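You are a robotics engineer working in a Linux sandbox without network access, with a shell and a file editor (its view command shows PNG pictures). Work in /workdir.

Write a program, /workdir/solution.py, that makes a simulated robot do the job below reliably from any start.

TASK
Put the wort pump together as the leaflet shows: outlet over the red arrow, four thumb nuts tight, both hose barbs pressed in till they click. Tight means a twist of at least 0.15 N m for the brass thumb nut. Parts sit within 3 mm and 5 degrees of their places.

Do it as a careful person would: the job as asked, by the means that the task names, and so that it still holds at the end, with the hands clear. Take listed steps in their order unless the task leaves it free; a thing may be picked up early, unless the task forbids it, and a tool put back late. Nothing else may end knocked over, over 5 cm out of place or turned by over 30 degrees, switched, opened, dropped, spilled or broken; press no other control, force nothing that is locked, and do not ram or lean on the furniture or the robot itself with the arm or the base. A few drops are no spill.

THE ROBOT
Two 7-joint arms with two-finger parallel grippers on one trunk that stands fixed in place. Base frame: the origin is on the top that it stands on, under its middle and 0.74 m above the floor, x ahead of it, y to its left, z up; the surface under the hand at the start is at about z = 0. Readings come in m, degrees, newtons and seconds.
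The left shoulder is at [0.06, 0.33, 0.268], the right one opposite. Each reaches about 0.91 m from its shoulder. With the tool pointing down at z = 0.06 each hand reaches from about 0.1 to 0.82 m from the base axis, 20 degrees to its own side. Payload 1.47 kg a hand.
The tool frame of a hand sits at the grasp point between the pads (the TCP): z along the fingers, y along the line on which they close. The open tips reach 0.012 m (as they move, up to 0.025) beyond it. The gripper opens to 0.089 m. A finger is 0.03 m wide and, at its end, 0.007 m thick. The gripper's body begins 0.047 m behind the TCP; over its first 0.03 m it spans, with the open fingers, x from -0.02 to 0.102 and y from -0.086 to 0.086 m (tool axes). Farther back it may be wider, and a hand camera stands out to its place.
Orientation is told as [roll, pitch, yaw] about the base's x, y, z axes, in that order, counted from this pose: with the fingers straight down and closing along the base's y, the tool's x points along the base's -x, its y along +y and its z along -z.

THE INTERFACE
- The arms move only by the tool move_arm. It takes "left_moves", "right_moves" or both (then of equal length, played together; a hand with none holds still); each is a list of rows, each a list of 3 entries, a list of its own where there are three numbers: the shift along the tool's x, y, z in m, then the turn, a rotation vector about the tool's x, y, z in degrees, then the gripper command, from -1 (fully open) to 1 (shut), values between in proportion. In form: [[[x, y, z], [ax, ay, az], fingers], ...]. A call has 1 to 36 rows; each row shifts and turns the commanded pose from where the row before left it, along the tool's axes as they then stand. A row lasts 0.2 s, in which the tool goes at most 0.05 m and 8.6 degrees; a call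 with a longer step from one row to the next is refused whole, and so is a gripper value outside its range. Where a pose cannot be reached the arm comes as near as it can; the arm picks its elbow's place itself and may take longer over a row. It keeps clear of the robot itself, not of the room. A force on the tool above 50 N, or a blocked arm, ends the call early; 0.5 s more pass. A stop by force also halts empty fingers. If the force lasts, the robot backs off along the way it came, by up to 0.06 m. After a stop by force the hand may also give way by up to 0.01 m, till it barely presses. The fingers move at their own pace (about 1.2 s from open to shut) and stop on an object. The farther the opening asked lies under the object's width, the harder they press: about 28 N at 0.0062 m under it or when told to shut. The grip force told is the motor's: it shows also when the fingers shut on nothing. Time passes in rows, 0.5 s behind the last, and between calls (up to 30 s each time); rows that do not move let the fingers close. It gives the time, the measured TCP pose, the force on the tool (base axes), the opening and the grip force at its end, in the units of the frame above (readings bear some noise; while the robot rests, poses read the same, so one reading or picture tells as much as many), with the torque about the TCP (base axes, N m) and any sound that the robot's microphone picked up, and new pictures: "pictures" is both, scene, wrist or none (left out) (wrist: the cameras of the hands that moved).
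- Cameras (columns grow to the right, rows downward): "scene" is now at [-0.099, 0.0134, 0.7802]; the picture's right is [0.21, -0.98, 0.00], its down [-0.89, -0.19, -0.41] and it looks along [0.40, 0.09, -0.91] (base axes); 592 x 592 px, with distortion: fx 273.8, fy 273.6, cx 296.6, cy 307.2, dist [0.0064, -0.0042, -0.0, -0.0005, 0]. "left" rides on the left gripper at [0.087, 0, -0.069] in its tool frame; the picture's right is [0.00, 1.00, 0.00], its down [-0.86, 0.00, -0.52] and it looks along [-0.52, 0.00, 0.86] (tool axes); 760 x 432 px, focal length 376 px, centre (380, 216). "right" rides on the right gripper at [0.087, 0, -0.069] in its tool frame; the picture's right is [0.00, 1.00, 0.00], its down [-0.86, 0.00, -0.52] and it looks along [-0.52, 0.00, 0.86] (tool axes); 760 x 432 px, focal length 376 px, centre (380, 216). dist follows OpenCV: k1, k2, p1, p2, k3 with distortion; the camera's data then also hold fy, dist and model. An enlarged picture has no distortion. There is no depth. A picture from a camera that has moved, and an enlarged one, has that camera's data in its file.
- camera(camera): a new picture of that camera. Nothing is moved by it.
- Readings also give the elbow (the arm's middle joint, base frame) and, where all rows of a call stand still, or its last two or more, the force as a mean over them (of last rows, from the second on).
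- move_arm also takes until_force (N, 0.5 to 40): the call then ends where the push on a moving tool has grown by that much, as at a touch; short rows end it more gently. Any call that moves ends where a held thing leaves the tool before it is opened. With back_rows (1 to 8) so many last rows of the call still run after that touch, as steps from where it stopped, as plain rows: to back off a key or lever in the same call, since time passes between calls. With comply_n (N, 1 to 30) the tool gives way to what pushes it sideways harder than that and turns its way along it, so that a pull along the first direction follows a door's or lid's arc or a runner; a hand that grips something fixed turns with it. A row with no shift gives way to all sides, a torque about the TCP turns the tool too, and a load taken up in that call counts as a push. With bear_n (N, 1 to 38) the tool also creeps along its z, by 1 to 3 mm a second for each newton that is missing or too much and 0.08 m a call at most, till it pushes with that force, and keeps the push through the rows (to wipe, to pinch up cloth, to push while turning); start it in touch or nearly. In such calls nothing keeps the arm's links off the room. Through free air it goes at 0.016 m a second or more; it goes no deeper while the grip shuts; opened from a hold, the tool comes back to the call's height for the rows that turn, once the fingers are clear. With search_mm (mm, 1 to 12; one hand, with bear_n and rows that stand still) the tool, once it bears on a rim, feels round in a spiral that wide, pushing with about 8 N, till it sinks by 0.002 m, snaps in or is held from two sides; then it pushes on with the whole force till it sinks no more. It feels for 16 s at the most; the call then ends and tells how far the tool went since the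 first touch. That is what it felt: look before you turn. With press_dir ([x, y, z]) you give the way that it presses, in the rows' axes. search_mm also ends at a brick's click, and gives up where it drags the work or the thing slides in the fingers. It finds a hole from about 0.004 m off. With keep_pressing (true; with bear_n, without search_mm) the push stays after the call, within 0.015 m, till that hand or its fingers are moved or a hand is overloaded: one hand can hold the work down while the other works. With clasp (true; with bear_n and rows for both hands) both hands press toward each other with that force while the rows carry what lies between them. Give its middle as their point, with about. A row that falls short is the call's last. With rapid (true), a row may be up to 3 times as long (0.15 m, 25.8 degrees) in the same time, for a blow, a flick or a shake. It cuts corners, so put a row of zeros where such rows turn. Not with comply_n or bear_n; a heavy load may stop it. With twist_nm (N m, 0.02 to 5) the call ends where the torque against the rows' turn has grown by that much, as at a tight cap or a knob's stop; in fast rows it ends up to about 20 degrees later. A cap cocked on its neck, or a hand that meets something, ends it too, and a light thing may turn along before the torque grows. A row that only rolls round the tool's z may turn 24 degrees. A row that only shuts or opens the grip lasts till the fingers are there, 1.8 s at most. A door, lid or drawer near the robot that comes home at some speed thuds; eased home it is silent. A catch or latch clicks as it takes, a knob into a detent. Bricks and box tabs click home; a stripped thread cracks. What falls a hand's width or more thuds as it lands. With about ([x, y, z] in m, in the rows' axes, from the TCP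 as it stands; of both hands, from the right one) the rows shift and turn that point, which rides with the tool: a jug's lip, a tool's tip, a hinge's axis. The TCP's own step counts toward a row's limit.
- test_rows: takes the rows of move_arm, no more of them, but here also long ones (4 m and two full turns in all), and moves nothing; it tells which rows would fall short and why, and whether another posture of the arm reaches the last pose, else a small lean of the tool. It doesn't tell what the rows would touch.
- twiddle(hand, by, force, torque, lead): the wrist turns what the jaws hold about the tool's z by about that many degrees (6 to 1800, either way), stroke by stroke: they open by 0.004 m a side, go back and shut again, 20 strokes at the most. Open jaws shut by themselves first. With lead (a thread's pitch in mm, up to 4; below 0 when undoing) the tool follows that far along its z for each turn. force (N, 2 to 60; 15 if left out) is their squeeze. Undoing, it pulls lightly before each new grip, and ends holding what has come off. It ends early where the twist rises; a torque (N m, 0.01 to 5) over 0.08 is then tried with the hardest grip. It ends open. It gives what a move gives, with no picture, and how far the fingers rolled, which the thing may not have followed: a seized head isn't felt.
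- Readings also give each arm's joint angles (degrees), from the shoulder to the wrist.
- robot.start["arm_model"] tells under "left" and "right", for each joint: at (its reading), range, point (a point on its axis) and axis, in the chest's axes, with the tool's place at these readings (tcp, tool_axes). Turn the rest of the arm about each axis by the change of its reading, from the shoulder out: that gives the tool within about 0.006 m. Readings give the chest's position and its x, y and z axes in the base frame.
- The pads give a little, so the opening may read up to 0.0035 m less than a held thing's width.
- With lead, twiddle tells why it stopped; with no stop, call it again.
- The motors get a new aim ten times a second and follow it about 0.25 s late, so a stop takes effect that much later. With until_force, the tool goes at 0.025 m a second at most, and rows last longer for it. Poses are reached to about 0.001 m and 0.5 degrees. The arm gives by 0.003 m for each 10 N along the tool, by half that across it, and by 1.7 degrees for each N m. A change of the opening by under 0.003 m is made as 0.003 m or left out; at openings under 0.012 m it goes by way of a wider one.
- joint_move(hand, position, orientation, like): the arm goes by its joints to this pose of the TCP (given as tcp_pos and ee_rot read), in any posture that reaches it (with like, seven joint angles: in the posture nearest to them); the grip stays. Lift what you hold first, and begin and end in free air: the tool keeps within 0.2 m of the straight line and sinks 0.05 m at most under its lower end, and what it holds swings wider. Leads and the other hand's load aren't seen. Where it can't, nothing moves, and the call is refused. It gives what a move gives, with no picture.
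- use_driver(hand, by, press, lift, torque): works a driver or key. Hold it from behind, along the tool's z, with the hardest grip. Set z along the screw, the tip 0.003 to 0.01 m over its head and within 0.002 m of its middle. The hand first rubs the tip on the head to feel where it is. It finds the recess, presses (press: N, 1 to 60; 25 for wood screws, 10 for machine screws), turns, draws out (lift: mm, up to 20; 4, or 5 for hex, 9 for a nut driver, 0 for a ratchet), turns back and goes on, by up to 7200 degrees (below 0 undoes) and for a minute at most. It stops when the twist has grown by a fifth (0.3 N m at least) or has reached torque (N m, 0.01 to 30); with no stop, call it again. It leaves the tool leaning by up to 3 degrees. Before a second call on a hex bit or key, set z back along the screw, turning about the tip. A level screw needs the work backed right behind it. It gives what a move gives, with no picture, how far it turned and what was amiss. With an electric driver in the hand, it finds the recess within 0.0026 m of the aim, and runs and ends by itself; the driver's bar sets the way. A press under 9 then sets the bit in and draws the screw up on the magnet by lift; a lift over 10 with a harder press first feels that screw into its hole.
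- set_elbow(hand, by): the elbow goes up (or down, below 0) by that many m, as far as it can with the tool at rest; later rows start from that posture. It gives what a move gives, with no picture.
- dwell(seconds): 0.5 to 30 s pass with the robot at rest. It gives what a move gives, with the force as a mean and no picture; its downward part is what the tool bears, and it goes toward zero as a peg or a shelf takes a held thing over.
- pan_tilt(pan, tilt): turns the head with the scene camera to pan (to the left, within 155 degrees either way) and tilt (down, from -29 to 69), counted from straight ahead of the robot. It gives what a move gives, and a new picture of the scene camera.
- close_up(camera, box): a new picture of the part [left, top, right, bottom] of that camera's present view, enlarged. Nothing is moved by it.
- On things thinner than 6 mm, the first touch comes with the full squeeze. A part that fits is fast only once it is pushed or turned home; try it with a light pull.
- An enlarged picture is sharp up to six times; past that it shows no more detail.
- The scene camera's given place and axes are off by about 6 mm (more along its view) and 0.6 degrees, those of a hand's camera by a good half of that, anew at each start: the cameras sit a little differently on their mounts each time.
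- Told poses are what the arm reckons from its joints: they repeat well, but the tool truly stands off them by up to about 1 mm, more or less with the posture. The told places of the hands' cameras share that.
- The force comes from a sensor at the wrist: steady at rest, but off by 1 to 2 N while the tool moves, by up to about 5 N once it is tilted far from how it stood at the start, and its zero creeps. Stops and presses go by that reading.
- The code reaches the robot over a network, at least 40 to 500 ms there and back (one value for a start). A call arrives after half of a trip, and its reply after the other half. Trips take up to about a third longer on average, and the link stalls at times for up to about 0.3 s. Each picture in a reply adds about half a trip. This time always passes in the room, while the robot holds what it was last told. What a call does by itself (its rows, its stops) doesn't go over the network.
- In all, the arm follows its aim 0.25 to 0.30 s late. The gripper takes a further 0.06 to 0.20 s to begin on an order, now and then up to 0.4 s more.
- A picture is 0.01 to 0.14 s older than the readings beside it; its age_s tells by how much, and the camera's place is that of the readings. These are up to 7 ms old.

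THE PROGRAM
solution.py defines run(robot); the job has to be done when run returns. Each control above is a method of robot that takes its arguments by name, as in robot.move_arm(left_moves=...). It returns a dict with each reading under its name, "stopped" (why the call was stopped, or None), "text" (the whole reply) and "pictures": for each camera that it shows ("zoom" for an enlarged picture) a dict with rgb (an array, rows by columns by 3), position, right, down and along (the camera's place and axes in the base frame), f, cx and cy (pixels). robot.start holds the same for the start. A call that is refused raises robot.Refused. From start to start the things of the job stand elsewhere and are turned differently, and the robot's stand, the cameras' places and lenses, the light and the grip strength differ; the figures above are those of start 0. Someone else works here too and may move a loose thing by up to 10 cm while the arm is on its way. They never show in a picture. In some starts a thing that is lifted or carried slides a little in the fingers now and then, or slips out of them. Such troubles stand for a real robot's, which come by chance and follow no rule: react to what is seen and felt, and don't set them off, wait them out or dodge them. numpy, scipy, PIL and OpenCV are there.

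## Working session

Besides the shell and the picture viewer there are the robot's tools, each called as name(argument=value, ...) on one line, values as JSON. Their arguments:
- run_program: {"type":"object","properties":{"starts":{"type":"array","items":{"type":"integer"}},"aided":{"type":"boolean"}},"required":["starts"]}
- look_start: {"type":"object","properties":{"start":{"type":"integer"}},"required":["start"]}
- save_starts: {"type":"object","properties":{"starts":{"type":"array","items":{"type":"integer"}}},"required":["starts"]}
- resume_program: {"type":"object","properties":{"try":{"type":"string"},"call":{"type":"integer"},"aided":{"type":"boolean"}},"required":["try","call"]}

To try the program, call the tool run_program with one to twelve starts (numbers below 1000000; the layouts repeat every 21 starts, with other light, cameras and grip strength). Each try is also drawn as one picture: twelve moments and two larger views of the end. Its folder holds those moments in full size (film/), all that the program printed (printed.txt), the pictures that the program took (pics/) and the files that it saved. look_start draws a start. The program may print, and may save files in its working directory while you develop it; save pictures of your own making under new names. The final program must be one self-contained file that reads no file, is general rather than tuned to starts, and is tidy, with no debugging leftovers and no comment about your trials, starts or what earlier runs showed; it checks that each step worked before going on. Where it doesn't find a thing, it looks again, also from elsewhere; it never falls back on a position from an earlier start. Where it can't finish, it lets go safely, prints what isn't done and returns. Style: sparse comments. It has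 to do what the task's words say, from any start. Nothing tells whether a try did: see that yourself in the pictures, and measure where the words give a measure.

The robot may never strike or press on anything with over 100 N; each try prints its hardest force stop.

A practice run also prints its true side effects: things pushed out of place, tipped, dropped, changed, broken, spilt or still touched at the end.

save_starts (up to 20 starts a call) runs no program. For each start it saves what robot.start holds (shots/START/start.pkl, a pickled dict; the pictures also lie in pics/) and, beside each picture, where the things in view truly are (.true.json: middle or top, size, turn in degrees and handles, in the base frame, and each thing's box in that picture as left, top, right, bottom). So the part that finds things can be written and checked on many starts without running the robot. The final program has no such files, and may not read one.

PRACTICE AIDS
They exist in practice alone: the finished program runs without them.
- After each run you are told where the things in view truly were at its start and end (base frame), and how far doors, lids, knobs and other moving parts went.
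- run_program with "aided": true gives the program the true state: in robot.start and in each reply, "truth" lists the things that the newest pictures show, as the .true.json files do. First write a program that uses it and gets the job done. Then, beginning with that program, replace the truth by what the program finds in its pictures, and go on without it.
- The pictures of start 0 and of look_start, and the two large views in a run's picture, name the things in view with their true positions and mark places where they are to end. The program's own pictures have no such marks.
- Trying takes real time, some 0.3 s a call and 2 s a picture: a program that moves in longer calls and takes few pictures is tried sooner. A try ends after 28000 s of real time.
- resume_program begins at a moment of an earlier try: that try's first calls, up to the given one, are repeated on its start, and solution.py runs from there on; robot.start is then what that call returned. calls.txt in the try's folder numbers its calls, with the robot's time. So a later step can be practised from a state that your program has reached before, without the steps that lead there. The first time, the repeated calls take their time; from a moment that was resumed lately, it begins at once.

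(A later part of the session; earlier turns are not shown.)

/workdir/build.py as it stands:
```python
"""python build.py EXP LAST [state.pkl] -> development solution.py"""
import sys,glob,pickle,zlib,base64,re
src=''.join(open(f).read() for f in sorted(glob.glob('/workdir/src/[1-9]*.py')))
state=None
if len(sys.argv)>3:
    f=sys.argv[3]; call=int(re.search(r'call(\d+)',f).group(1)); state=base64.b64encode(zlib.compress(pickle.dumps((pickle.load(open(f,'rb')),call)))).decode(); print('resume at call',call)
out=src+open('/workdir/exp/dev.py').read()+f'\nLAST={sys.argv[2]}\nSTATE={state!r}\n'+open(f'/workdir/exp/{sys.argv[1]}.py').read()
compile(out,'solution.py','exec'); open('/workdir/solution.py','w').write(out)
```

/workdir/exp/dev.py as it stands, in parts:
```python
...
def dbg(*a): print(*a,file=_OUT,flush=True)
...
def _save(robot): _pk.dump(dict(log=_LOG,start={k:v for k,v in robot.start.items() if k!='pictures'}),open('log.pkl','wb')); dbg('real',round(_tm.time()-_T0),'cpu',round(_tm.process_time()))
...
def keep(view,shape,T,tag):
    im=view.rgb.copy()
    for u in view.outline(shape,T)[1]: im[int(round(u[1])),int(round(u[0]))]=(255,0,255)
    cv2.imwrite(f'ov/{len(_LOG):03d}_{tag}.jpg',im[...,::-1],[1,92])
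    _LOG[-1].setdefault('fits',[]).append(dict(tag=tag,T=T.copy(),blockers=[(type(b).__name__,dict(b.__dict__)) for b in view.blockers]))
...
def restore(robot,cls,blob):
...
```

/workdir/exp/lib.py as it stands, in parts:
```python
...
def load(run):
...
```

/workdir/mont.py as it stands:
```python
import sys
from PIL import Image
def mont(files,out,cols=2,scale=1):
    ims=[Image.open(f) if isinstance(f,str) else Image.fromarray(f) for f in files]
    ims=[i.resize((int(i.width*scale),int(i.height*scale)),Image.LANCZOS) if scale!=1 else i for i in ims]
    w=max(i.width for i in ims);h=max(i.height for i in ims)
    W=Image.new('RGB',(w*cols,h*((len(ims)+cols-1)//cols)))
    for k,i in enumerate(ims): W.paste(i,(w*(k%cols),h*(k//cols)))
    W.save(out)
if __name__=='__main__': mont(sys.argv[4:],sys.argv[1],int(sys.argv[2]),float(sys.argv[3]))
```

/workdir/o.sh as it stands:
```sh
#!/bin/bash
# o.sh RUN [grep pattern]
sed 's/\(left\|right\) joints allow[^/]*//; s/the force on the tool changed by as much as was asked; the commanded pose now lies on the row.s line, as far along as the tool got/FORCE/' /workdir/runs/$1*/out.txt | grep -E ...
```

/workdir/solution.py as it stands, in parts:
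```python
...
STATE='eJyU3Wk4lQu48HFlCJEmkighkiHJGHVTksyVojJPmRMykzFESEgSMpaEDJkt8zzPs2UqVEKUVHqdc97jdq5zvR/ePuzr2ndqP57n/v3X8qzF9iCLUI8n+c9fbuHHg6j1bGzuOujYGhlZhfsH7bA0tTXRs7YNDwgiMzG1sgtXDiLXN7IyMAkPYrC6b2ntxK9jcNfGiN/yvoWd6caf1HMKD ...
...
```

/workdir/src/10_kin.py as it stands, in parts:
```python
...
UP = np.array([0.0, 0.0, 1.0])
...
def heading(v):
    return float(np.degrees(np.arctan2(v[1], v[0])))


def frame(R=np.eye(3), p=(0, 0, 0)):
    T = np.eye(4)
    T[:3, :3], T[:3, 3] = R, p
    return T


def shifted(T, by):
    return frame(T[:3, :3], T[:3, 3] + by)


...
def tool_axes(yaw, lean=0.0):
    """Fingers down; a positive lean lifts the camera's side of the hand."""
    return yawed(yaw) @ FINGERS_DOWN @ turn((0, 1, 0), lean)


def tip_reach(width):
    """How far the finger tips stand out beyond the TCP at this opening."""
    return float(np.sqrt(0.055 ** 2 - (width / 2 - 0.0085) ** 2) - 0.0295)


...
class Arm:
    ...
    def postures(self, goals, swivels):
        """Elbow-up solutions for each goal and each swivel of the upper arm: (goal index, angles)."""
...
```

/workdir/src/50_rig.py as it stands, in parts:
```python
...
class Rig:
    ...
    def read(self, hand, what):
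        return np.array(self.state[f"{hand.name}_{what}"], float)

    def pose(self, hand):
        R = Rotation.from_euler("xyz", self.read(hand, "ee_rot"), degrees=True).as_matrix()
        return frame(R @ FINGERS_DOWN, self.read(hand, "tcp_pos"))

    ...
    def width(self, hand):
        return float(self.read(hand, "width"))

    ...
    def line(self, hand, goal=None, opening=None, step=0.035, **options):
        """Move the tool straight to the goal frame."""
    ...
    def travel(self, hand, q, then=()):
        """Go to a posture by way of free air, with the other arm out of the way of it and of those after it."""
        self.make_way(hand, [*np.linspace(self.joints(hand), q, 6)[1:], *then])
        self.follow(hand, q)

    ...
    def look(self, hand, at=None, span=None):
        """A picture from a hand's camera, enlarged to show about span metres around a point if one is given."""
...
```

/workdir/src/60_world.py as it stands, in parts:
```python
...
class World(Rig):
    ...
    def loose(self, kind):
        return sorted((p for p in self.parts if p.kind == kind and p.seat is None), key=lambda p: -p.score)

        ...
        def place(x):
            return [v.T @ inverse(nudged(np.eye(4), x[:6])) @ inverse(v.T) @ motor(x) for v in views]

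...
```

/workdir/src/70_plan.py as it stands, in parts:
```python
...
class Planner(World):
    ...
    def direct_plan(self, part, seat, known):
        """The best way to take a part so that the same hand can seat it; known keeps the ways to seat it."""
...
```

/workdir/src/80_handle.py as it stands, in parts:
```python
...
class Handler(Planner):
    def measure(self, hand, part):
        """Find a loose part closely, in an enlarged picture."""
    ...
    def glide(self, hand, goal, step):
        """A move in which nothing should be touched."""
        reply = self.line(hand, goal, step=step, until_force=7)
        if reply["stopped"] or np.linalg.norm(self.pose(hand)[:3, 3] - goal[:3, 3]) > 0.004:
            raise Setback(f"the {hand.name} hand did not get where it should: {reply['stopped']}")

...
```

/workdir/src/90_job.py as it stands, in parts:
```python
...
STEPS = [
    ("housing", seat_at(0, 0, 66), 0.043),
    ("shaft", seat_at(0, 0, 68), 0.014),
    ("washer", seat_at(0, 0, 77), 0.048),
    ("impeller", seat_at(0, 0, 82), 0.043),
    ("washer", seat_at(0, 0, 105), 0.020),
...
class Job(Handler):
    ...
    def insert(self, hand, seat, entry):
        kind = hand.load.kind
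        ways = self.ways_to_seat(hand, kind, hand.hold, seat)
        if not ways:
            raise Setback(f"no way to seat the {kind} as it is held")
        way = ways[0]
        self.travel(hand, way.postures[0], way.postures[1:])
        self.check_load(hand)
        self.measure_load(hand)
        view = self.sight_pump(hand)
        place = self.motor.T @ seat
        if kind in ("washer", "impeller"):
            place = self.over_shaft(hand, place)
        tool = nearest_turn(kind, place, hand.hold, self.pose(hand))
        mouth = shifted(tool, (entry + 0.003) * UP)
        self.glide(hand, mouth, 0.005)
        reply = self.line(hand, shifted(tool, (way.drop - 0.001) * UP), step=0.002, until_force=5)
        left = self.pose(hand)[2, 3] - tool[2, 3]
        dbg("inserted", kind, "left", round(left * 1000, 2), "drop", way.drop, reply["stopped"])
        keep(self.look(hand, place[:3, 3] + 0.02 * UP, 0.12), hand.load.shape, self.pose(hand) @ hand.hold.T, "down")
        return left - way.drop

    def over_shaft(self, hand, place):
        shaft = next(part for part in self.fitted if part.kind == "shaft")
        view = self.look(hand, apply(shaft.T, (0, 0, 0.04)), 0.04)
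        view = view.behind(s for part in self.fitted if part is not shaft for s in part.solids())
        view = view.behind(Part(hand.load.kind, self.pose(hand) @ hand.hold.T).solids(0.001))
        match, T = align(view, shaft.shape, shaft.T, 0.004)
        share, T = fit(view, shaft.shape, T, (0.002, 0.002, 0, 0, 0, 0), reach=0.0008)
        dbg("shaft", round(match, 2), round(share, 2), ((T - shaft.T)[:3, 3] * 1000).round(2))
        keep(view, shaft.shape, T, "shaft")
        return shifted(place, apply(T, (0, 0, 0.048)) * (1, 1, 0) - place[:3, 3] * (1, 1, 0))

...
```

```bash
cd /workdir; ./o.sh 012 'RESULT|bear|pump|hand hous|Err|TRU' 420
```

```text
in hand housing 0.64 0.79 shift [-0.78  0.21 -0.37] turn [-0.1   0.2   0.26]
pump [ 3.3304e+02  2.2522e+02 -2.4000e-01] [ 1.0000e-01 -2.0000e-02 -1.0867e+02]
RESULT search (1, 0, 0) [0.7 0.2 0.6] [ 0.  -0.1  0.5] [-0.02  0.06  0.01]
RESULT search (0, -1, 0) [ 0.7 -0.6 42.4] [ 0.4  1.9 -1. ] [ 0.11 -0.01 -0.07]
   20 move_ l t72.1 [0.3333, 0.2276, 0.1375] [-0.2, -2.6, -108.4] F [0.6, 0.0, 0.8] w 0.058 28.0 {'bear_n': 10, 'search_mm': 3} / the left tool went since the first touch: [0.0, 0.0027, -0.0123] / stopped in row 1 (left hand): it sank and bears again, or is held from two sides; the commanded pose is now the measured one
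RESULT   then [ 0.3  1.4 20.5] [0.6 0.  0.8] [ 0.03 -0.06 -0.03]
   21 move_ l t77.6 [0.3326, 0.2275, 0.1378] [0.0, -2.4, -108.1] F [0.2, 0.7, 1.2] w 0.058 28.1 {'bear_n': 10, 'search_mm': 3} / the left tool went since the first touch: [-0.0009, -0.0002, 0.0003] / stopped in row 1 (left hand): it sank and bears again, or is held from two sides; the commanded pose is now the measured on
RESULT   then [-0.4  1.3 20.8] [0.2 0.7 1.2] [ 0.05  0.06 -0.01]
   22 move_ l t91.9 [0.3326, 0.2249, 0.1164] [0.1, -2.2, -107.3] F [0.1, 0.0, -0.1] w 0.058 27.7 {'bear_n': 10, 'search_mm': 3} / the left tool went since the first touch: [-0.0004, -0.0024, -0.0213] / stopped in row 1 (left hand): it sank and bears again, or is held from two sides; the commanded pose is now the measured o
RESULT   then [-0.4 -1.3 -0.6] [ 0.1  0.  -0.1] [ 0.   -0.01  0.  ]
RESULT search (-1, 1, 1) [-1.   0.3 41.8] [-0.2  0.  -1.1] [ 0.02 -0.04  0.  ]
   26 move_ l t104.5 [0.333, 0.2238, 0.1161] [0.1, -0.2, -107.2] F [0.2, -0.2, -0.6] w 0.058 27.3 {'bear_n': 10, 'search_mm': 3} / the left tool went since the first touch: [0.0007, -0.0019, -0.0326] / stopped in row 1 (left hand): it sank and bears again, or is held from two sides; the commanded pose is now the measured on
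RESULT   then [-0.  -2.4 -0.9] [ 0.2 -0.2 -0.6] [0.03 0.01 0.  ]
RESULT search (2, 0, 0) [ 2.5 -0.  41.4] [ 0.2 -0.4  0.3] [ 0.03 -0.07 -0.02]
   30 move_ l t116.8 [0.3326, 0.2242, 0.1158] [0.1, -0.4, -106.8] F [-0.7, 0.2, 1.7] w 0.058 27.1 {'bear_n': 10, 'search_mm': 3} / the left tool went since the first touch: [-0.0033, -0.0021, -0.0426] / stopped in row 1 (left hand): it sank and bears again, or is held from two sides; the commanded pose is now the measured o
RESULT   then [-0.4 -2.  -1.2] [-0.7  0.2  1.7] [0.02 0.07 0.  ]
RESULT search (0, 1.5, -1) [ 1.   1.5 41.4] [-0.7  0.1  0.3] [ 0.03 -0.08  0.  ]
   34 move_ l t133.5 [0.333, 0.2244, 0.1158] [0.1, -0.3, -106.9] F [-0.7, 0.0, 0.7] w 0.058 27.3 {'bear_n': 10, 'search_mm': 3} / the left tool went since the first touch: [-0.0009, -0.0033, -0.0424] / stopped in row 1 (left hand): it sank and bears again, or is held from two sides; the commanded pose is now the measured o
RESULT   then [-0.  -1.8 -1.2] [-0.7  0.   0.7] [ 0.04 -0.08  0.01]
RESULT wiggle (1, 0, 0) [ 1.1  0.2 41.3] [-0.3 -0.3  0.1] [0.11 0.02 0.01]
   38 move_ l t144.9 [0.3341, 0.226, 0.1582] [-0.2, -0.3, -108.4] F [-3.2, -0.7, 6.0] w 0.058 27.9 {'bear_n': 6} 
RESULT   then [ 1.1 -0.2 41.2] [-3.2 -0.7  6. ] [0.12 0.18 0.07]
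   39 move_ l t150.5 [0.3342, 0.2264, 0.1582] [-0.2, -0.3, -108.4] F [-2.7, 0.4, 6.0] w 0.058 27.6 {'bear_n': 6} 
RESULT   then [ 1.2  0.2 41.2] [-2.7  0.4  6. ] [0.06 0.   0.04]
   40 move_ l t156.1 [0.3332, 0.2251, 0.1576] [-0.1, -0.4, -108.2] F [-3.7, -3.8, 5.7] w 0.058 27.7 {'bear_n': 6} 
RESULT   then [ 0.2 -1.1 40.6] [-3.7 -3.8  5.7] [0.06 0.02 0.15]
RESULT wiggle (0, -1, 0) [ 0.6 -1.5 41. ] [ 0.4 -0.4  0.3] [ 0.06 -0.08 -0.02]
   44 move_ l t165.3 [0.3325, 0.2244, 0.1481] [0.3, -0.2, -108.3] F [-6.0, -0.3, 6.1] w 0.058 27.2 {'bear_n': 6} 
RESULT   then [-0.5 -1.8 31.1] [-6.  -0.3  6.1] [ 0.03 -0.12  0.23]
   45 move_ l t170.8 [0.3327, 0.2244, 0.131] [-0.1, -0.2, -108.3] F [-2.1, -1.8, 1.0] w 0.058 26.9 {'bear_n': 6} 
RESULT   then [-0.3 -1.8 14. ] [-2.1 -1.8  1. ] [0.01 0.03 0.24]
   46 move_ l t176.4 [0.3329, 0.2247, 0.1159] [0.1, -0.2, -108.4] F [-3.3, -1.5, 7.2] w 0.058 27.8 {'bear_n': 6} 
RESULT   then [-0.1 -1.5 -1.1] [-3.3 -1.5  7.2] [0.25 0.36 0.22]
RESULT wiggle (-1, 1, 1) [ 0.1  1.  41.2] [-0.9  0.2  0.7] [ 0.   -0.02  0.02]
   50 move_ l t187.8 [0.3323, 0.2256, 0.1482] [-0.1, -0.3, -107.3] F [-3.7, -7.3, 5.9] w 0.058 27.8 {'bear_n': 6} 
RESULT   then [-0.7 -0.6 31.2] [-3.7 -7.3  5.9] [-0.03  0.14  0.2 ]
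   51 move_ l t193.4 [0.3325, 0.2254, 0.1481] [-0.1, -0.2, -107.4] F [-1.2, -5.7, 5.9] w 0.058 27.3 {'bear_n': 6} 
RESULT   then [-0.5 -0.8 31.1] [-1.2 -5.7  5.9] [0.07 0.17 0.14]
   52 move_ l t198.9 [0.3325, 0.2255, 0.1481] [0.0, -0.2, -107.4] F [-1.2, -5.5, 6.0] w 0.058 27.5 {'bear_n': 6} 
RESULT   then [-0.5 -0.7 31.1] [-1.2 -5.5  6. ] [0.03 0.15 0.14]
RESULT wiggle (2, 0, 0) [ 2.2 -0.  41.1] [-0.6 -0.1  0.8] [ 0.03 -0.06 -0.01]
   56 move_ l t208.5 [0.3351, 0.2259, 0.1581] [0.1, -0.2, -108.6] F [-2.2, -0.9, 6.7] w 0.058 27.8 {'bear_n': 6} 
RESULT   then [ 2.1 -0.3 41.1] [-2.2 -0.9  6.7] [0.15 0.09 0.03]
   57 move_ l t214.1 [0.3353, 0.2252, 0.1581] [0.1, -0.2, -108.5] F [-2.5, -0.6, 6.4] w 0.058 26.7 {'bear_n': 6} 
RESULT   then [ 2.3 -1.  41.1] [-2.5 -0.6  6.4] [-0.02  0.08  0.  ]
   58 move_ l t219.6 [0.3353, 0.2255, 0.1581] [0.1, -0.1, -108.6] F [-2.3, -1.5, 6.3] w 0.058 28.0 {'bear_n': 6} 
RESULT   then [ 2.3 -0.7 41.1] [-2.3 -1.5  6.3] [0.11 0.11 0.03]
RESULT wiggle (0, 1.5, -1) [ 0.1  1.  41.2] [-0.3  0.1  0.7] [ 0.09  0.   -0.01]
   62 move_ l t228.9 [0.3333, 0.2274, 0.1581] [-0.2, -0.2, -109.0] F [-1.9, -1.1, 6.4] w 0.058 27.1 {'bear_n': 6} 
RESULT   then [ 0.3  1.2 41.1] [-1.9 -1.1  6.4] [0.24 0.2  0.07]
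   63 move_ l t234.5 [0.3332, 0.2276, 0.1581] [-0.1, -0.2, -109.0] F [-2.5, 0.0, 6.6] w 0.058 27.6 {'bear_n': 6} 
RESULT   then [ 0.2  1.4 41.1] [-2.5  0.   6.6] [0.22 0.12 0.03]
   64 move_ l t240.0 [0.3331, 0.2277, 0.1581] [0.0, -0.2, -109.0] F [-2.3, -0.5, 7.0] w 0.058 27.6 {'bear_n': 6} 
RESULT   then [ 0.1  1.5 41.1] [-2.3 -0.5  7. ] [0.25 0.18 0.09]
in hand housing 0.55 0.78 shift [0.4  0.16 0.1 ] turn [0.08 0.09 1.6 ]
pump [333.39 224.6   -0.53] [ 1.3000e-01 -4.0000e-02 -1.0912e+02]
TRUTH [('motor', [0.333, 0.225, 0.065], [0.0, 0.13], -109.0, 0), ('housing', [0.328, 0.213, 0.168], [0.142, 0.193], -110.0, 0)]
```

```bash
cd /workdir
python - <<'E'
s=open('src/90_job.py').read()
a=s.index('        reply = self.line(hand, shifted(tool, (way.drop'); b=s.index('    def over_shaft(')
s=s[:a]+'''        self.lower(hand, tool, way.drop)
        keep(self.look(hand, place[:3, 3] + 0.02 * UP, 0.12), hand.load.shape, self.pose(hand) @ hand.hold.T, "down")

    def lower(self, hand, tool, drop):
        """Bring the part down to within drop of its seat, feeling for the way wherever it catches."""
        self.line(hand, shifted(tool, (drop or -0.002) * UP), step=0.003, until_force=6)
        for _ in range(4):
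            left = self.pose(hand)[2, 3] - tool[2, 3]
            dbg("lowered", hand.load.kind, ((self.pose(hand) - tool)[:3, 3] * 1000).round(1), "drop", drop)
            if left < drop + 0.002:
                return True
            self.line(hand, bear_n=9, search_mm=3, press_dir=(-tool[2, :3]).tolist())
        return False

'''+s[b:]
open('src/90_job.py','w').write(s)
E
python build.py e5 6 runs/008_start2/state_00_call19.pkl
```

```text
resume at call 19
```

resume_program(try="008_start2", call=19, aided=true)

```text
start 2: the program ran to its end; ended at 214 s after 131 calls; force stops 0; side effects: none; picture: runs/013_start2/film.png
truly, at the start (base frame, m): pump motor middle [0.332, 0.225, 0.065], turned -108.0 degrees; pump housing middle [0.356, 0.408, 0.025], turned -104.0 degrees; ceramic shaft middle [0.436, -0.088, 0.028], turned -103.0 degrees; thrust washer middle [0.382, -0.075, 0.039], turned -103.0 degrees; impeller middle [0.17, 0.086, 0.012], turned -36.0 degrees; thrust washer middle [0.329, -0.063, 0.039], turned -103.0 degrees; housing seal middle [0.377, 0.039, 0.039], turned -103.0 degrees; pump cover middle [0.349, 0.664, 0.014], turned 151.0 degrees; stud sleeve middle [0.218, 0.173, 0.009], turned 11.0 degrees; stud sleeve middle [0.382, 0.542, 0.009], turned -33.0 degrees; brass thumb nut middle [0.61, -0.112, 0.008], turned 102.0 degrees; brass thumb nut middle [0.474, 0.163, 0.008], turned 42.0 degrees; brass thumb nut middle [0.312, -0.163, 0.008], turned -137.0 degrees; brass thumb nut middle [0.407, -0.156, 0.008], turned -57.0 degrees; blue hose barb middle [0.486, 0.275, 0.011], turned 162.0 degrees; red hose barb middle [0.448, -0.22, 0.011], turned -122.0 degrees
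truly, at the end (base frame, m): pump motor middle [0.332, 0.225, 0.065], turned -108.0 degrees; pump housing middle [0.328, 0.211, 0.091], turned -108.0 degrees; ceramic shaft middle [0.334, 0.226, 0.093], turned -127.0 degrees; thrust washer middle [0.334, 0.226, 0.108], turned -34.0 degrees; impeller middle [0.334, 0.226, 0.094], turned -25.0 degrees; housing seal middle [0.377, 0.039, 0.039], turned -103.0 degrees; pump cover middle [0.349, 0.664, 0.014], turned 151.0 degrees; stud sleeve middle [0.218, 0.173, 0.009], turned 11.0 degrees; stud sleeve middle [0.328, 0.511, 0.009], turned 171.0 degrees; stud sleeve middle [0.382, 0.542, 0.009], turned -33.0 degrees; stud sleeve middle [0.2, 0.376, 0.009], turned 53.0 degrees; brass thumb nut middle [0.61, -0.112, 0.008], turned 102.0 degrees; brass thumb nut middle [0.474, 0.163, 0.008], turned 42.0 degrees; brass thumb nut middle [0.312, -0.163, 0.008], turned -137.0 degrees; brass thumb nut middle [0.407, -0.156, 0.008], turned -57.0 degrees; blue hose barb middle [0.486, 0.275, 0.011], turned 162.0 degrees
ERR
```

```bash
cd /workdir; ./o.sh 013 '^[^ ]|bear|  File' 320
```

```text
=== step 0 housing
plan housing left lean 0 merit 1.49 False
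measure housing 0.76 0.82 [ 0.3604  0.4226 -0.    ] -104.2
in hand housing 0.61 0.79 shift [-0.42  0.18  0.55] turn [-0.06  0.33  0.07]
pump [333.19 225.23  -0.36] [ 1.0000e-01 -3.0000e-02 -1.0866e+02]
lowered housing [ 0.4  0.  -0.2] drop 0.0
TRUTH [('motor', [0.332, 0.225, 0.065], [0.0, 0.13], -108.0, 0), ('housing', [0.328, 0.212, 0.091], [0.066, 0.116], -108.0, 0)]
=== step 1 shaft
plan shaft left lean 0 merit 1.48 False
measure shaft 0.57 0.82 [ 0.4364 -0.087   0.004 ] 0.0
in hand shaft 0.77 0.88 shift [-0.31 -0.14 -0.39] turn [-0.26 -0.21 -0.  ]
pump [333.1  225.85  -0.65] [-6.0000e-02  2.0000e-02 -1.0857e+02]
lowered shaft [ 0.6 -0.5  8.9] drop 0.0
   40 move_ l t97.5 [0.3332, 0.2248, 0.1306] [-0.6, 0.1, -93.4] F [-0.2, 0.0, 1.2] w 0.0081 28.1 {'bear_n': 9, 'search_mm': 3, 'press_dir': [-0.004163709387243709, 0.005400097890469287, 0.9999767509631969]} / the left tool went since the first touch: [-0.0015, -0.0001, -0.0071] / stopped in row 1 (left hand): it sank a
lowered shaft [-0.4 -1.   1.9] drop 0.0
TRUTH [('motor', [0.332, 0.225, 0.065], [0.0, 0.13], -108.0, 0), ('housing', [0.328, 0.211, 0.091], [0.066, 0.116], -108.0, 0), ('shaft', [0.332, 0.225, 0.093], [0.069, 0.117], -123.0, 0)]
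=== step 2 washer
plan washer left lean 0 merit 1.43 False
measure washer 0.9 0.76 [ 0.3291 -0.0633  0.036 ] 0.0
in hand washer 0.67 0.7 shift [-0.16  0.36 -0.76] turn [-0.2  -0.33 -0.01]
pump [332.37 225.    -0.65] [-5.0000e-02 -9.0000e-02 -1.0877e+02]
shaft 0.76 0.58 [ 0.67 -0.8  -0.  ]
lowered washer [ 0.5  0.1 35.4] drop 0.035000000000000024
TRUTH [('motor', [0.332, 0.225, 0.065], [0.0, 0.13], -108.0, 0), ('housing', [0.328, 0.211, 0.091], [0.066, 0.116], -108.0, 0), ('shaft', [0.333, 0.225, 0.093], [0.069, 0.117], -123.0, 0), ('washer', [0.332, 0.225, 0.081], [0.078, 0.083], -65.0, 0)]
=== step 3 impeller
plan impeller left lean 0 merit 1.32 False
measure impeller 0.76 0.9 [ 0.1706  0.0861 -0.    ] 0.0
in hand impeller 0.59 0.71 shift [0.18 0.03 0.17] turn [-0.02  0.26  0.  ]
pump [ 3.3328e+02  2.2488e+02 -3.0000e-02] [-4.0000e-02 -1.3000e-01 -1.0855e+02]
shaft 0.63 0.63 [-0.13 -0.63  0.  ]
lowered impeller [ 0.2  0.2 20.5] drop 0.02100000000000001
TRUTH [('motor', [0.332, 0.225, 0.065], [0.0, 0.13], -108.0, 0), ('housing', [0.328, 0.211, 0.091], [0.066, 0.116], -108.0, 0), ('shaft', [0.334, 0.226, 0.093], [0.069, 0.117], -127.0, 1), ('impeller', [0.334, 0.226, 0.095], [0.083, 0.106], -25.0, 0), ('washer', [0.333, 0.225, 0.081], [0.078, 0.083], -65.0, 0)]
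=== step 4 washer
plan washer left lean 0 merit 1.41 False
measure washer 0.93 0.76 [ 0.3826 -0.0757  0.036 ] 0.0
in hand washer 0.7 0.74 shift [ 0.04 -0.23 -0.69] turn [-0.26 -0.02  0.  ]
pump [333.24 225.33  -0.6 ] [-7.0000e-02  3.0000e-02 -1.0853e+02]
shaft 0.53 0.53 [ 0.87  0.32 -0.  ]
lowered washer [0.3 0.3 7.1] drop 0.007
TRUTH [('motor', [0.332, 0.225, 0.065], [0.0, 0.13], -108.0, 0), ('housing', [0.328, 0.211, 0.091], [0.066, 0.116], -108.0, 0), ('shaft', [0.334, 0.226, 0.093], [0.069, 0.117], -127.0, 1), ('washer', [0.334, 0.226, 0.108], [0.106, 0.111], -34.0, 0), ('impeller', [0.334, 0.226, 0.094], [0.083, 0.106], -25.0, 0), ('washe
=== step 5 seal
plan seal left lean 0 merit 1.51 False
measure seal 0.95 0.8 [0.3779 0.0389 0.036 ] 0.0
in hand seal 0.09 0.16 shift [ 0.09  1.58 -2.06] turn [ 0.01 -0.25  0.  ]
Traceback (most recent call last):
  File "solution.py", line 1755, in run
  File "solution.py", line 1685, in step
  File "solution.py", line 1650, in insert
  File "solution.py", line 1559, in measure_load
<run_path>.Setback: the seal does not show in the jaws as it should
mounts [array([ 1.82,  2.09, -4.34]), array([0., 0., 0.])]
real 321 cpu 13
```

```bash
cd /workdir; ./o.sh 013 . 200 | sed -n '/step 5/,$p' | head -24; ls runs/013_start2/ runs/013_start2/ov | tr '\n' ' '; python -c "
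from mont import mont
import glob
f=sorted(glob.glob('runs/013_start2/ov/*.jpg'))
mont([x for x in f if 'shaft' in x][:2]+f[-4:],'/tmp/m.png',2,1.0)"
```

```text
=== step 5 seal
plan seal left lean 0 merit 1.51 False
   118 joint l t196.9 [0.3443, 0.0988, 0.2] [3.1, 3.2, -89.2] F [-0.2, 0.2, 0.4] w 0.0275 0.0  
   119 joint l t198.2 [0.3791, 0.0378, 0.127] [-0.1, 0.0, -89.9] F [0.0, -0.5, 0.3] w 0.0275 0.1  
   120 camera {'camera': 'left'} 
   121 move_ l t201.0 [0.3787, 0.038, 0.1269] [0.0, -0.1, -89.9] F [-0.1, -0.3, 0.1] w 0.0676 0.0  
   122 close_up {'camera': 'left', 'box': [148, 68, 601, 326]} 
measure seal 0.95 0.8 [0.3779 0.0389 0.036 ] 0.0
   123 move_ l t202.4 [0.3785, 0.0389, 0.1065] [0.0, -0.1, -89.9] F [0.1, -0.1, 0.4] w 0.0676 0.0  
   124 move_ l t204.3 [0.3777, 0.0392, 0.0765] [0.0, -0.1, -89.9] F [0.0, 0.0, 0.6] w 0.0676 0.1 {'until_force': 7} 
   125 move_ l t206.1 [0.3782, 0.0394, 0.0586] [0.0, -0.1, -89.9] F [-0.2, -0.3, 0.3] w 0.0676 0.1 {'until_force': 7} 
   126 move_ l t207.3 [0.3782, 0.0394, 0.0588] [0.0, -0.1, -89.9] F [-0.2, -0.2, 0.1] w 0.0563 1.5  
   127 move_ l t208.6 [0.378, 0.0385, 0.0771] [0.0, -0.1, -89.9] F [-0.1, -0.4, 0.1] w 0.0557 0.0  
   128 move_ l t210.0 [0.3775, 0.039, 0.1271] [0.1, -0.2, -89.9] F [-0.1, 0.2, 0.0] w 0.0557 0.1  
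   129 joint l t211.8 [0.3555, 0.1616, 0.2935] [0.3, -0.1, -89.8] F [-0.2, 0.1, 0.0] w 0.0557 0.0  
   130 joint l t213.2 [0.3336, 0.2259, 0.2031] [0.0, 0.1, -93.6] F [-0.2, 0.0, 0.0] w 0.0557 0.0  
   131 close_up {'camera': 'left', 'box': [61, 75, 689, 432]} 
in hand seal 0.09 0.16 shift [ 0.09  1.58 -2.06] turn [ 0.01 -0.25  0.  ]
Traceback (most recent call last):
  File "solution.py", line 1755, in run
    snapshot(g,i); dbg('=== step',i,s[0]); g.step(*s); tell()
                                           ~~~~~~^^^^
  File "solution.py", line 1685, in step
    self.insert(hand, seat, entry)
runs/013_start2/: calls.txt film film.png log.pkl out.txt ov pics printed.txt solution.py state_00_call19.pkl state_01_call42.pkl state_02_call65.pkl state_03_call89.pkl state_04_call113.pkl state_05_call136.pkl  runs/013_start2/ov: 004_measure.jpg 013_load.jpg 014_pump.jpg 017_down.jpg 023_after.jpg 027_measure.jpg 036_load.jpg 037_pump.jpg 041_down.jpg 046_after.jpg 051_measure.jpg 060_load.jpg 061_pump.jpg 062_shaft.jpg 065_down.jpg 070_after.jpg 075_measure.jpg 084_load.jpg 085_pump.jpg 086_shaft.jpg 089_down.jpg 094_after.jpg 099_measure.jpg 107_load.jpg 108_pump.jpg 109_shaft.jpg 112_down.jpg 117_after.jpg 122_measure.jpg 131_load.jpg 
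```

View /tmp/m.png

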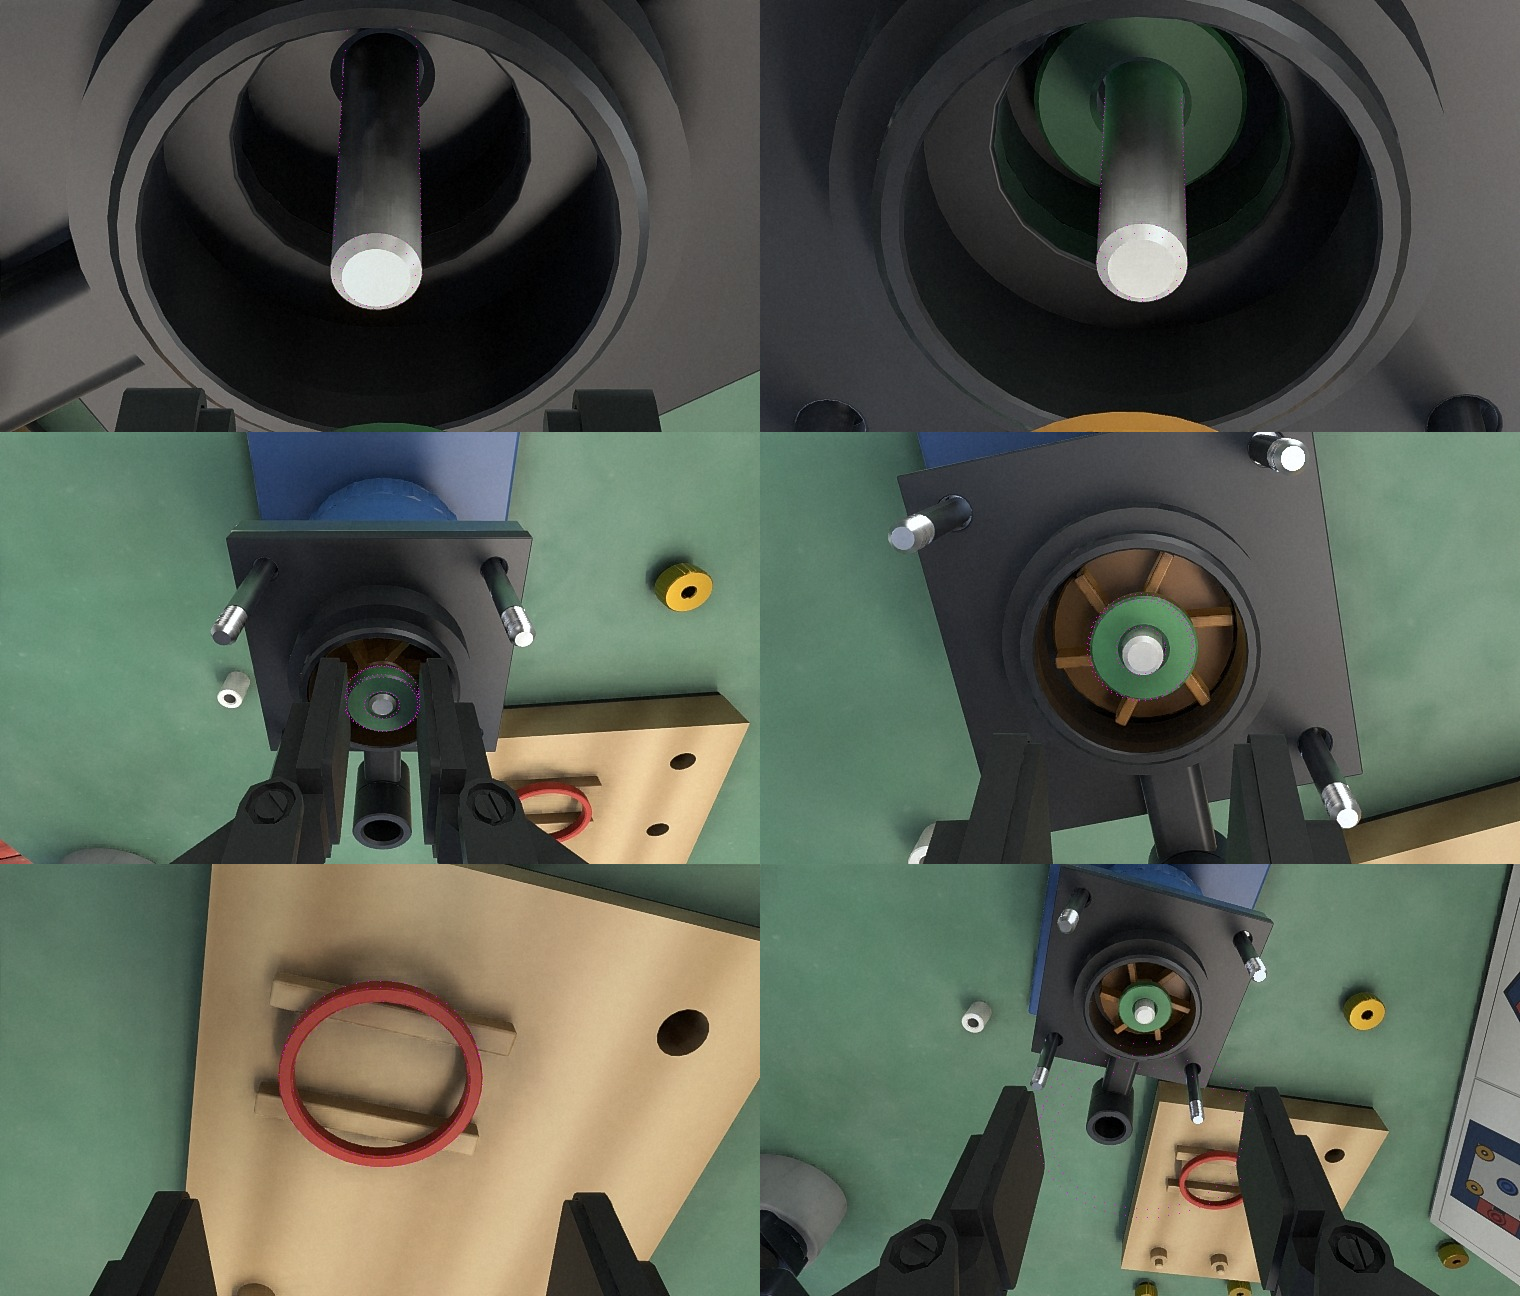

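```bash
cd /workdir; cat > exp/e6.py <<'E'
def run(robot):
    g,first=restore(robot,Job,STATE)
    try:
        kind,seat,entry=STEPS[5]; part=g.loose(kind)[0]
        way=g.direct_plan(part,seat,{}); hand=way.hand
        g.travel(hand,way.postures[0]); g.line(hand,opening=0.068); g.measure(hand,part)
        yaw=heading(g.board.T[:3,0]); yaw=yaw+180*round((-90-yaw)/180)
        for name,dy,w,close,tips in (('out2',0,.058,.056,.0012),('out4',0,.058,.054,.0012),('out7',0,.058,.051,.0012),('wall',.0245,.009,.006,.003),('wall0',.0245,.009,0,.003)):
            R=tool_axes(yaw); tool=frame(R,part.T[:3,3]+R[:,1]*dy+UP*(tips+tip_reach(w)))
            g.line(hand,shifted(tool,.03*UP),opening=w+.01); g.glide(hand,tool,.004); g.line(hand,opening=close)
            keep(g.look(hand,part.middle,.085),part.shape,part.T,name+'a')
            g.line(hand,shifted(tool,.02*UP),step=.004)
            keep(g.look(hand,part.middle+.02*UP,.085),part.shape,shifted(part.T,.02*UP),name+'b')
            dbg('RESULT',name,g.width(hand),g.read(hand,'finger_force'),[(x['centre'],x['size'],x['tilt']) for x in g.state['truth'] if 'seal' in x['name']])
            g.line(hand,tool,step=.004,until_force=5); g.line(hand,opening=w+.01); g.line(hand,shifted(tool,.04*UP)); g.line(hand,opening=.068); g.measure(hand,part)
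    except Exception: dbg(_tb.format_exc()); print('ERR')
    _save(robot)
E
python build.py e6 6 runs/013_start2/state_05_call136.pkl
```

```text
resume at call 136
```

resume_program(try="013_start2", call=136, aided=true)

```text
start 2: the program ran to its end; ended at 268 s after 59 calls; force stops 0; side effects: none; picture: runs/014_start2/film.png
truly, at the start (base frame, m): pump motor middle [0.332, 0.225, 0.065], turned -108.0 degrees; pump housing middle [0.356, 0.408, 0.025], turned -104.0 degrees; ceramic shaft middle [0.436, -0.088, 0.028], turned -103.0 degrees; thrust washer middle [0.382, -0.075, 0.039], turned -103.0 degrees; impeller middle [0.17, 0.086, 0.012], turned -36.0 degrees; thrust washer middle [0.329, -0.063, 0.039], turned -103.0 degrees; housing seal middle [0.377, 0.039, 0.039], turned -103.0 degrees; pump cover middle [0.349, 0.664, 0.014], turned 151.0 degrees; stud sleeve middle [0.218, 0.173, 0.009], turned 11.0 degrees; stud sleeve middle [0.382, 0.542, 0.009], turned -33.0 degrees; brass thumb nut middle [0.61, -0.112, 0.008], turned 102.0 degrees; brass thumb nut middle [0.474, 0.163, 0.008], turned 42.0 degrees; brass thumb nut middle [0.312, -0.163, 0.008], turned -137.0 degrees; brass thumb nut middle [0.407, -0.156, 0.008], turned -57.0 degrees; blue hose barb middle [0.486, 0.275, 0.011], turned 162.0 degrees; red hose barb middle [0.448, -0.22, 0.011], turned -122.0 degrees
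truly, at the end (base frame, m): pump motor middle [0.332, 0.225, 0.065], turned -108.0 degrees; pump housing middle [0.328, 0.211, 0.091], turned -108.0 degrees; thrust washer middle [0.334, 0.226, 0.108], turned -34.0 degrees; impeller middle [0.334, 0.226, 0.094], turned -25.0 degrees; housing seal middle [0.379, 0.04, 0.039], turned -104.0 degrees; stud sleeve middle [0.218, 0.173, 0.009], turned 11.0 degrees; stud sleeve middle [0.328, 0.511, 0.009], turned 171.0 degrees; stud sleeve middle [0.382, 0.542, 0.009], turned -33.0 degrees; stud sleeve middle [0.2, 0.376, 0.009], turned 53.0 degrees; brass thumb nut middle [0.61, -0.112, 0.008], turned 102.0 degrees; brass thumb nut middle [0.474, 0.163, 0.008], turned 42.0 degrees; brass thumb nut middle [0.312, -0.163, 0.008], turned -137.0 degrees; brass thumb nut middle [0.407, -0.156, 0.008], turned -57.0 degrees; blue hose barb middle [0.486, 0.275, 0.011], turned 162.0 degrees; red hose barb middle [0.448, -0.22, 0.011], turned -122.0 degrees; pump parts board middle [0.398, -0.007, 0.021], turned -103.0 degrees
```

```bash
cd /workdir; ./o.sh 014 '^[^ ]|move_|  File' 170; python -c "
from mont import mont
import glob
f=sorted(glob.glob('runs/014_start2/ov/*b.jpg'))
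mont(f,'/tmp/m.png',2,1.0)"
```

```text
   3 move_ l t199.7 [0.3786, 0.0377, 0.1269] [-0.1, 0.0, -89.9] F [-0.2, -0.3, 0.2] w 0.0676 0.1  
measure seal 0.94 0.77 [0.378  0.0388 0.036 ] 0.0
   5 move_ l t201.3 [0.3779, 0.0389, 0.0887] [-0.3, 0.1, -103.0] F [-0.1, 0.2, 0.1] w 0.0676 0.0  
   6 move_ l t203.6 [0.3776, 0.0386, 0.0589] [-0.3, 0.1, -102.9] F [0.0, 0.0, 0.2] w 0.0676 0.0 {'until_force': 7} 
   7 move_ l t204.8 [0.3776, 0.0386, 0.059] [-0.2, 0.1, -103.4] F [-0.2, 0.0, 0.7] w 0.0557 0.1  
   9 move_ l t206.8 [0.3787, 0.0385, 0.0792] [-0.2, 0.0, -103.4] F [0.1, -0.1, 0.2] w 0.0557 0.1  
RESULT out2 0.0557 0.1 [([0.378, 0.039, 0.039], [0.058, 0.058, 0.006], 0)]
   11 move_ l t209.1 [0.3782, 0.039, 0.0642] [-0.2, 0.1, -103.4] F [-1.0, 0.2, 2.0] w 0.0557 0.3 {'until_force': 5} / stopped in row 5 (left hand): FORCE
   12 move_ l t210.6 [0.3783, 0.039, 0.0641] [-0.2, 0.1, -103.4] F [-0.1, -0.2, 0.1] w 0.0676 0.0  
   13 move_ l t211.6 [0.3776, 0.0385, 0.0988] [0.3, -0.2, -102.9] F [-0.1, -0.4, 0.2] w 0.0676 0.0  
   14 move_ l t212.6 [0.3774, 0.0387, 0.0984] [0.3, -0.2, -103.0] F [0.0, -0.3, 0.1] w 0.0676 0.1  
measure seal 0.93 0.8 [0.3793 0.0388 0.036 ] 0.0
   16 move_ l t214.0 [0.3789, 0.0388, 0.0884] [0.2, -0.1, -103.0] F [-0.1, -0.2, 0.1] w 0.0676 0.1  
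   17 move_ l t216.4 [0.3791, 0.0385, 0.0589] [0.3, -0.2, -103.0] F [0.2, 0.0, 0.2] w 0.0676 0.0 {'until_force': 7} 
   18 move_ l t217.7 [0.379, 0.0386, 0.0586] [0.2, -0.1, -103.0] F [-0.1, 0.1, 0.2] w 0.0545 0.4  
   20 move_ l t219.8 [0.3785, 0.0383, 0.0785] [0.3, -0.1, -103.0] F [-0.2, 0.0, 0.0] w 0.0536 0.1  
RESULT out4 0.0536 0.1 [([0.378, 0.039, 0.039], [0.058, 0.058, 0.006], 0)]
   22 move_ l t222.1 [0.3789, 0.0384, 0.0644] [0.1, -0.1, -103.0] F [-0.2, -0.1, 1.1] w 0.0536 0.2 {'until_force': 5} / stopped in row 5 (left hand): FORCE
   23 move_ l t223.5 [0.3788, 0.0385, 0.0644] [0.2, -0.1, -103.0] F [0.0, -0.2, 0.1] w 0.0676 0.0  
   24 move_ l t224.4 [0.379, 0.0391, 0.0983] [0.3, -0.2, -103.0] F [-0.3, 0.0, 0.2] w 0.0676 0.1  
   25 move_ l t225.4 [0.3793, 0.0391, 0.0985] [0.2, -0.1, -103.0] F [-0.2, -0.3, 0.4] w 0.0676 0.1  
measure seal 0.94 0.85 [0.379 0.039 0.036] 0.0
   27 move_ l t226.8 [0.3794, 0.0399, 0.0887] [0.1, -0.1, -103.0] F [-0.3, -0.1, 0.4] w 0.0676 0.0  
   28 move_ l t229.1 [0.3796, 0.0394, 0.059] [0.2, -0.1, -103.0] F [-0.1, 0.0, 0.4] w 0.0676 0.1 {'until_force': 7} 
   29 move_ l t230.7 [0.3797, 0.0393, 0.0593] [0.2, -0.1, -103.0] F [-0.1, -0.2, 1.2] w 0.0513 1.0  
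   31 move_ l t232.7 [0.3795, 0.0392, 0.0792] [0.2, -0.1, -103.0] F [-0.3, -0.1, 0.1] w 0.0508 0.1  
RESULT out7 0.0508 0.1 [([0.379, 0.039, 0.039], [0.058, 0.058, 0.006], 0)]
   33 move_ l t234.9 [0.3793, 0.0391, 0.065] [0.1, -0.1, -103.0] F [-0.2, 0.2, 1.2] w 0.0508 0.2 {'until_force': 5} / stopped in row 5 (left hand): FORCE
   34 move_ l t236.2 [0.3792, 0.0391, 0.0649] [0.1, -0.1, -103.0] F [0.0, -0.1, 0.4] w 0.0676 0.1  
   35 move_ l t237.2 [0.3784, 0.04, 0.0988] [0.2, -0.1, -103.5] F [-0.4, -0.1, 0.3] w 0.0676 0.1  
   36 move_ l t238.2 [0.3788, 0.0397, 0.0988] [0.1, -0.1, -103.5] F [-0.2, -0.2, 0.2] w 0.0676 0.1  
measure seal 0.93 0.82 [0.3798 0.0394 0.036 ] 0.0
   38 move_ l t240.0 [0.4033, 0.0338, 0.0938] [-0.1, 0.1, -103.4] F [-0.4, -0.1, 0.2] w 0.0197 0.1  
   39 move_ l t242.4 [0.4036, 0.0338, 0.0634] [-0.1, 0.1, -103.4] F [-0.2, -0.2, 0.4] w 0.0197 0.0 {'until_force': 7} 
   40 move_ l t244.0 [0.4036, 0.0336, 0.0636] [-0.1, 0.1, -103.4] F [-0.1, -0.2, 0.4] w 0.0087 18.5  
   42 move_ l t246.3 [0.4033, 0.0336, 0.084] [0.0, 0.1, -103.4] F [-0.3, -0.3, 0.4] w 0.0087 18.3  
RESULT wall 0.0087 18.3 [([0.379, 0.039, 0.06], [0.058, 0.058, 0.006], 2)]
   44 move_ l t248.6 [0.4035, 0.0336, 0.0636] [-0.1, 0.1, -103.4] F [-0.2, -0.1, 0.5] w 0.0087 18.8 {'until_force': 5} 
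   45 move_ l t249.9 [0.4034, 0.0337, 0.0635] [-0.1, 0.1, -103.4] F [-0.2, 0.0, 0.4] w 0.0191 0.2  
   46 move_ l t251.2 [0.4036, 0.0336, 0.104] [0.0, 0.1, -103.4] F [-0.3, -0.2, 0.3] w 0.0191 0.1  
   47 move_ l t253.0 [0.4035, 0.0337, 0.1036] [-0.1, 0.1, -103.4] F [-0.3, -0.4, 0.2] w 0.0673 0.0  
measure seal 0.95 0.85 [0.3797 0.0398 0.036 ] 0.0
   49 move_ l t254.9 [0.4034, 0.0344, 0.0936] [-0.2, 0.1, -103.4] F [0.1, -0.2, 0.2] w 0.0197 0.0  
   50 move_ l t257.2 [0.4033, 0.0341, 0.0632] [-0.2, 0.1, -103.4] F [-0.1, -0.2, 0.1] w 0.0197 0.1 {'until_force': 7} 
   51 move_ l t258.8 [0.4032, 0.0341, 0.0632] [-0.2, 0.1, -103.4] F [0.3, -0.1, 0.1] w 0.0087 27.5  
   53 move_ l t261.0 [0.4031, 0.0344, 0.0832] [-0.2, 0.1, -103.4] F [-0.2, 0.0, 0.1] w 0.0087 27.8  
RESULT wall0 0.0087 27.8 [([0.379, 0.04, 0.059], [0.058, 0.058, 0.006], 0)]
   55 move_ l t263.3 [0.4032, 0.0343, 0.0635] [-0.2, 0.1, -103.4] F [-0.1, -0.2, 0.4] w 0.0087 27.7 {'until_force': 5} 
   56 move_ l t264.7 [0.4031, 0.0344, 0.0635] [-0.2, 0.1, -103.4] F [0.1, -0.1, 0.3] w 0.0188 0.0  
   57 move_ l t265.8 [0.4028, 0.0342, 0.1033] [-0.1, 0.1, -103.4] F [-0.1, 0.1, 0.0] w 0.0188 0.1  
   58 move_ l t267.6 [0.4031, 0.034, 0.1032] [-0.2, 0.1, -103.4] F [-0.2, 0.2, 0.1] w 0.0673 0.1  
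measure seal 0.95 0.84 [0.3796 0.0401 0.036 ] 0.0
real 343 cpu 2
```

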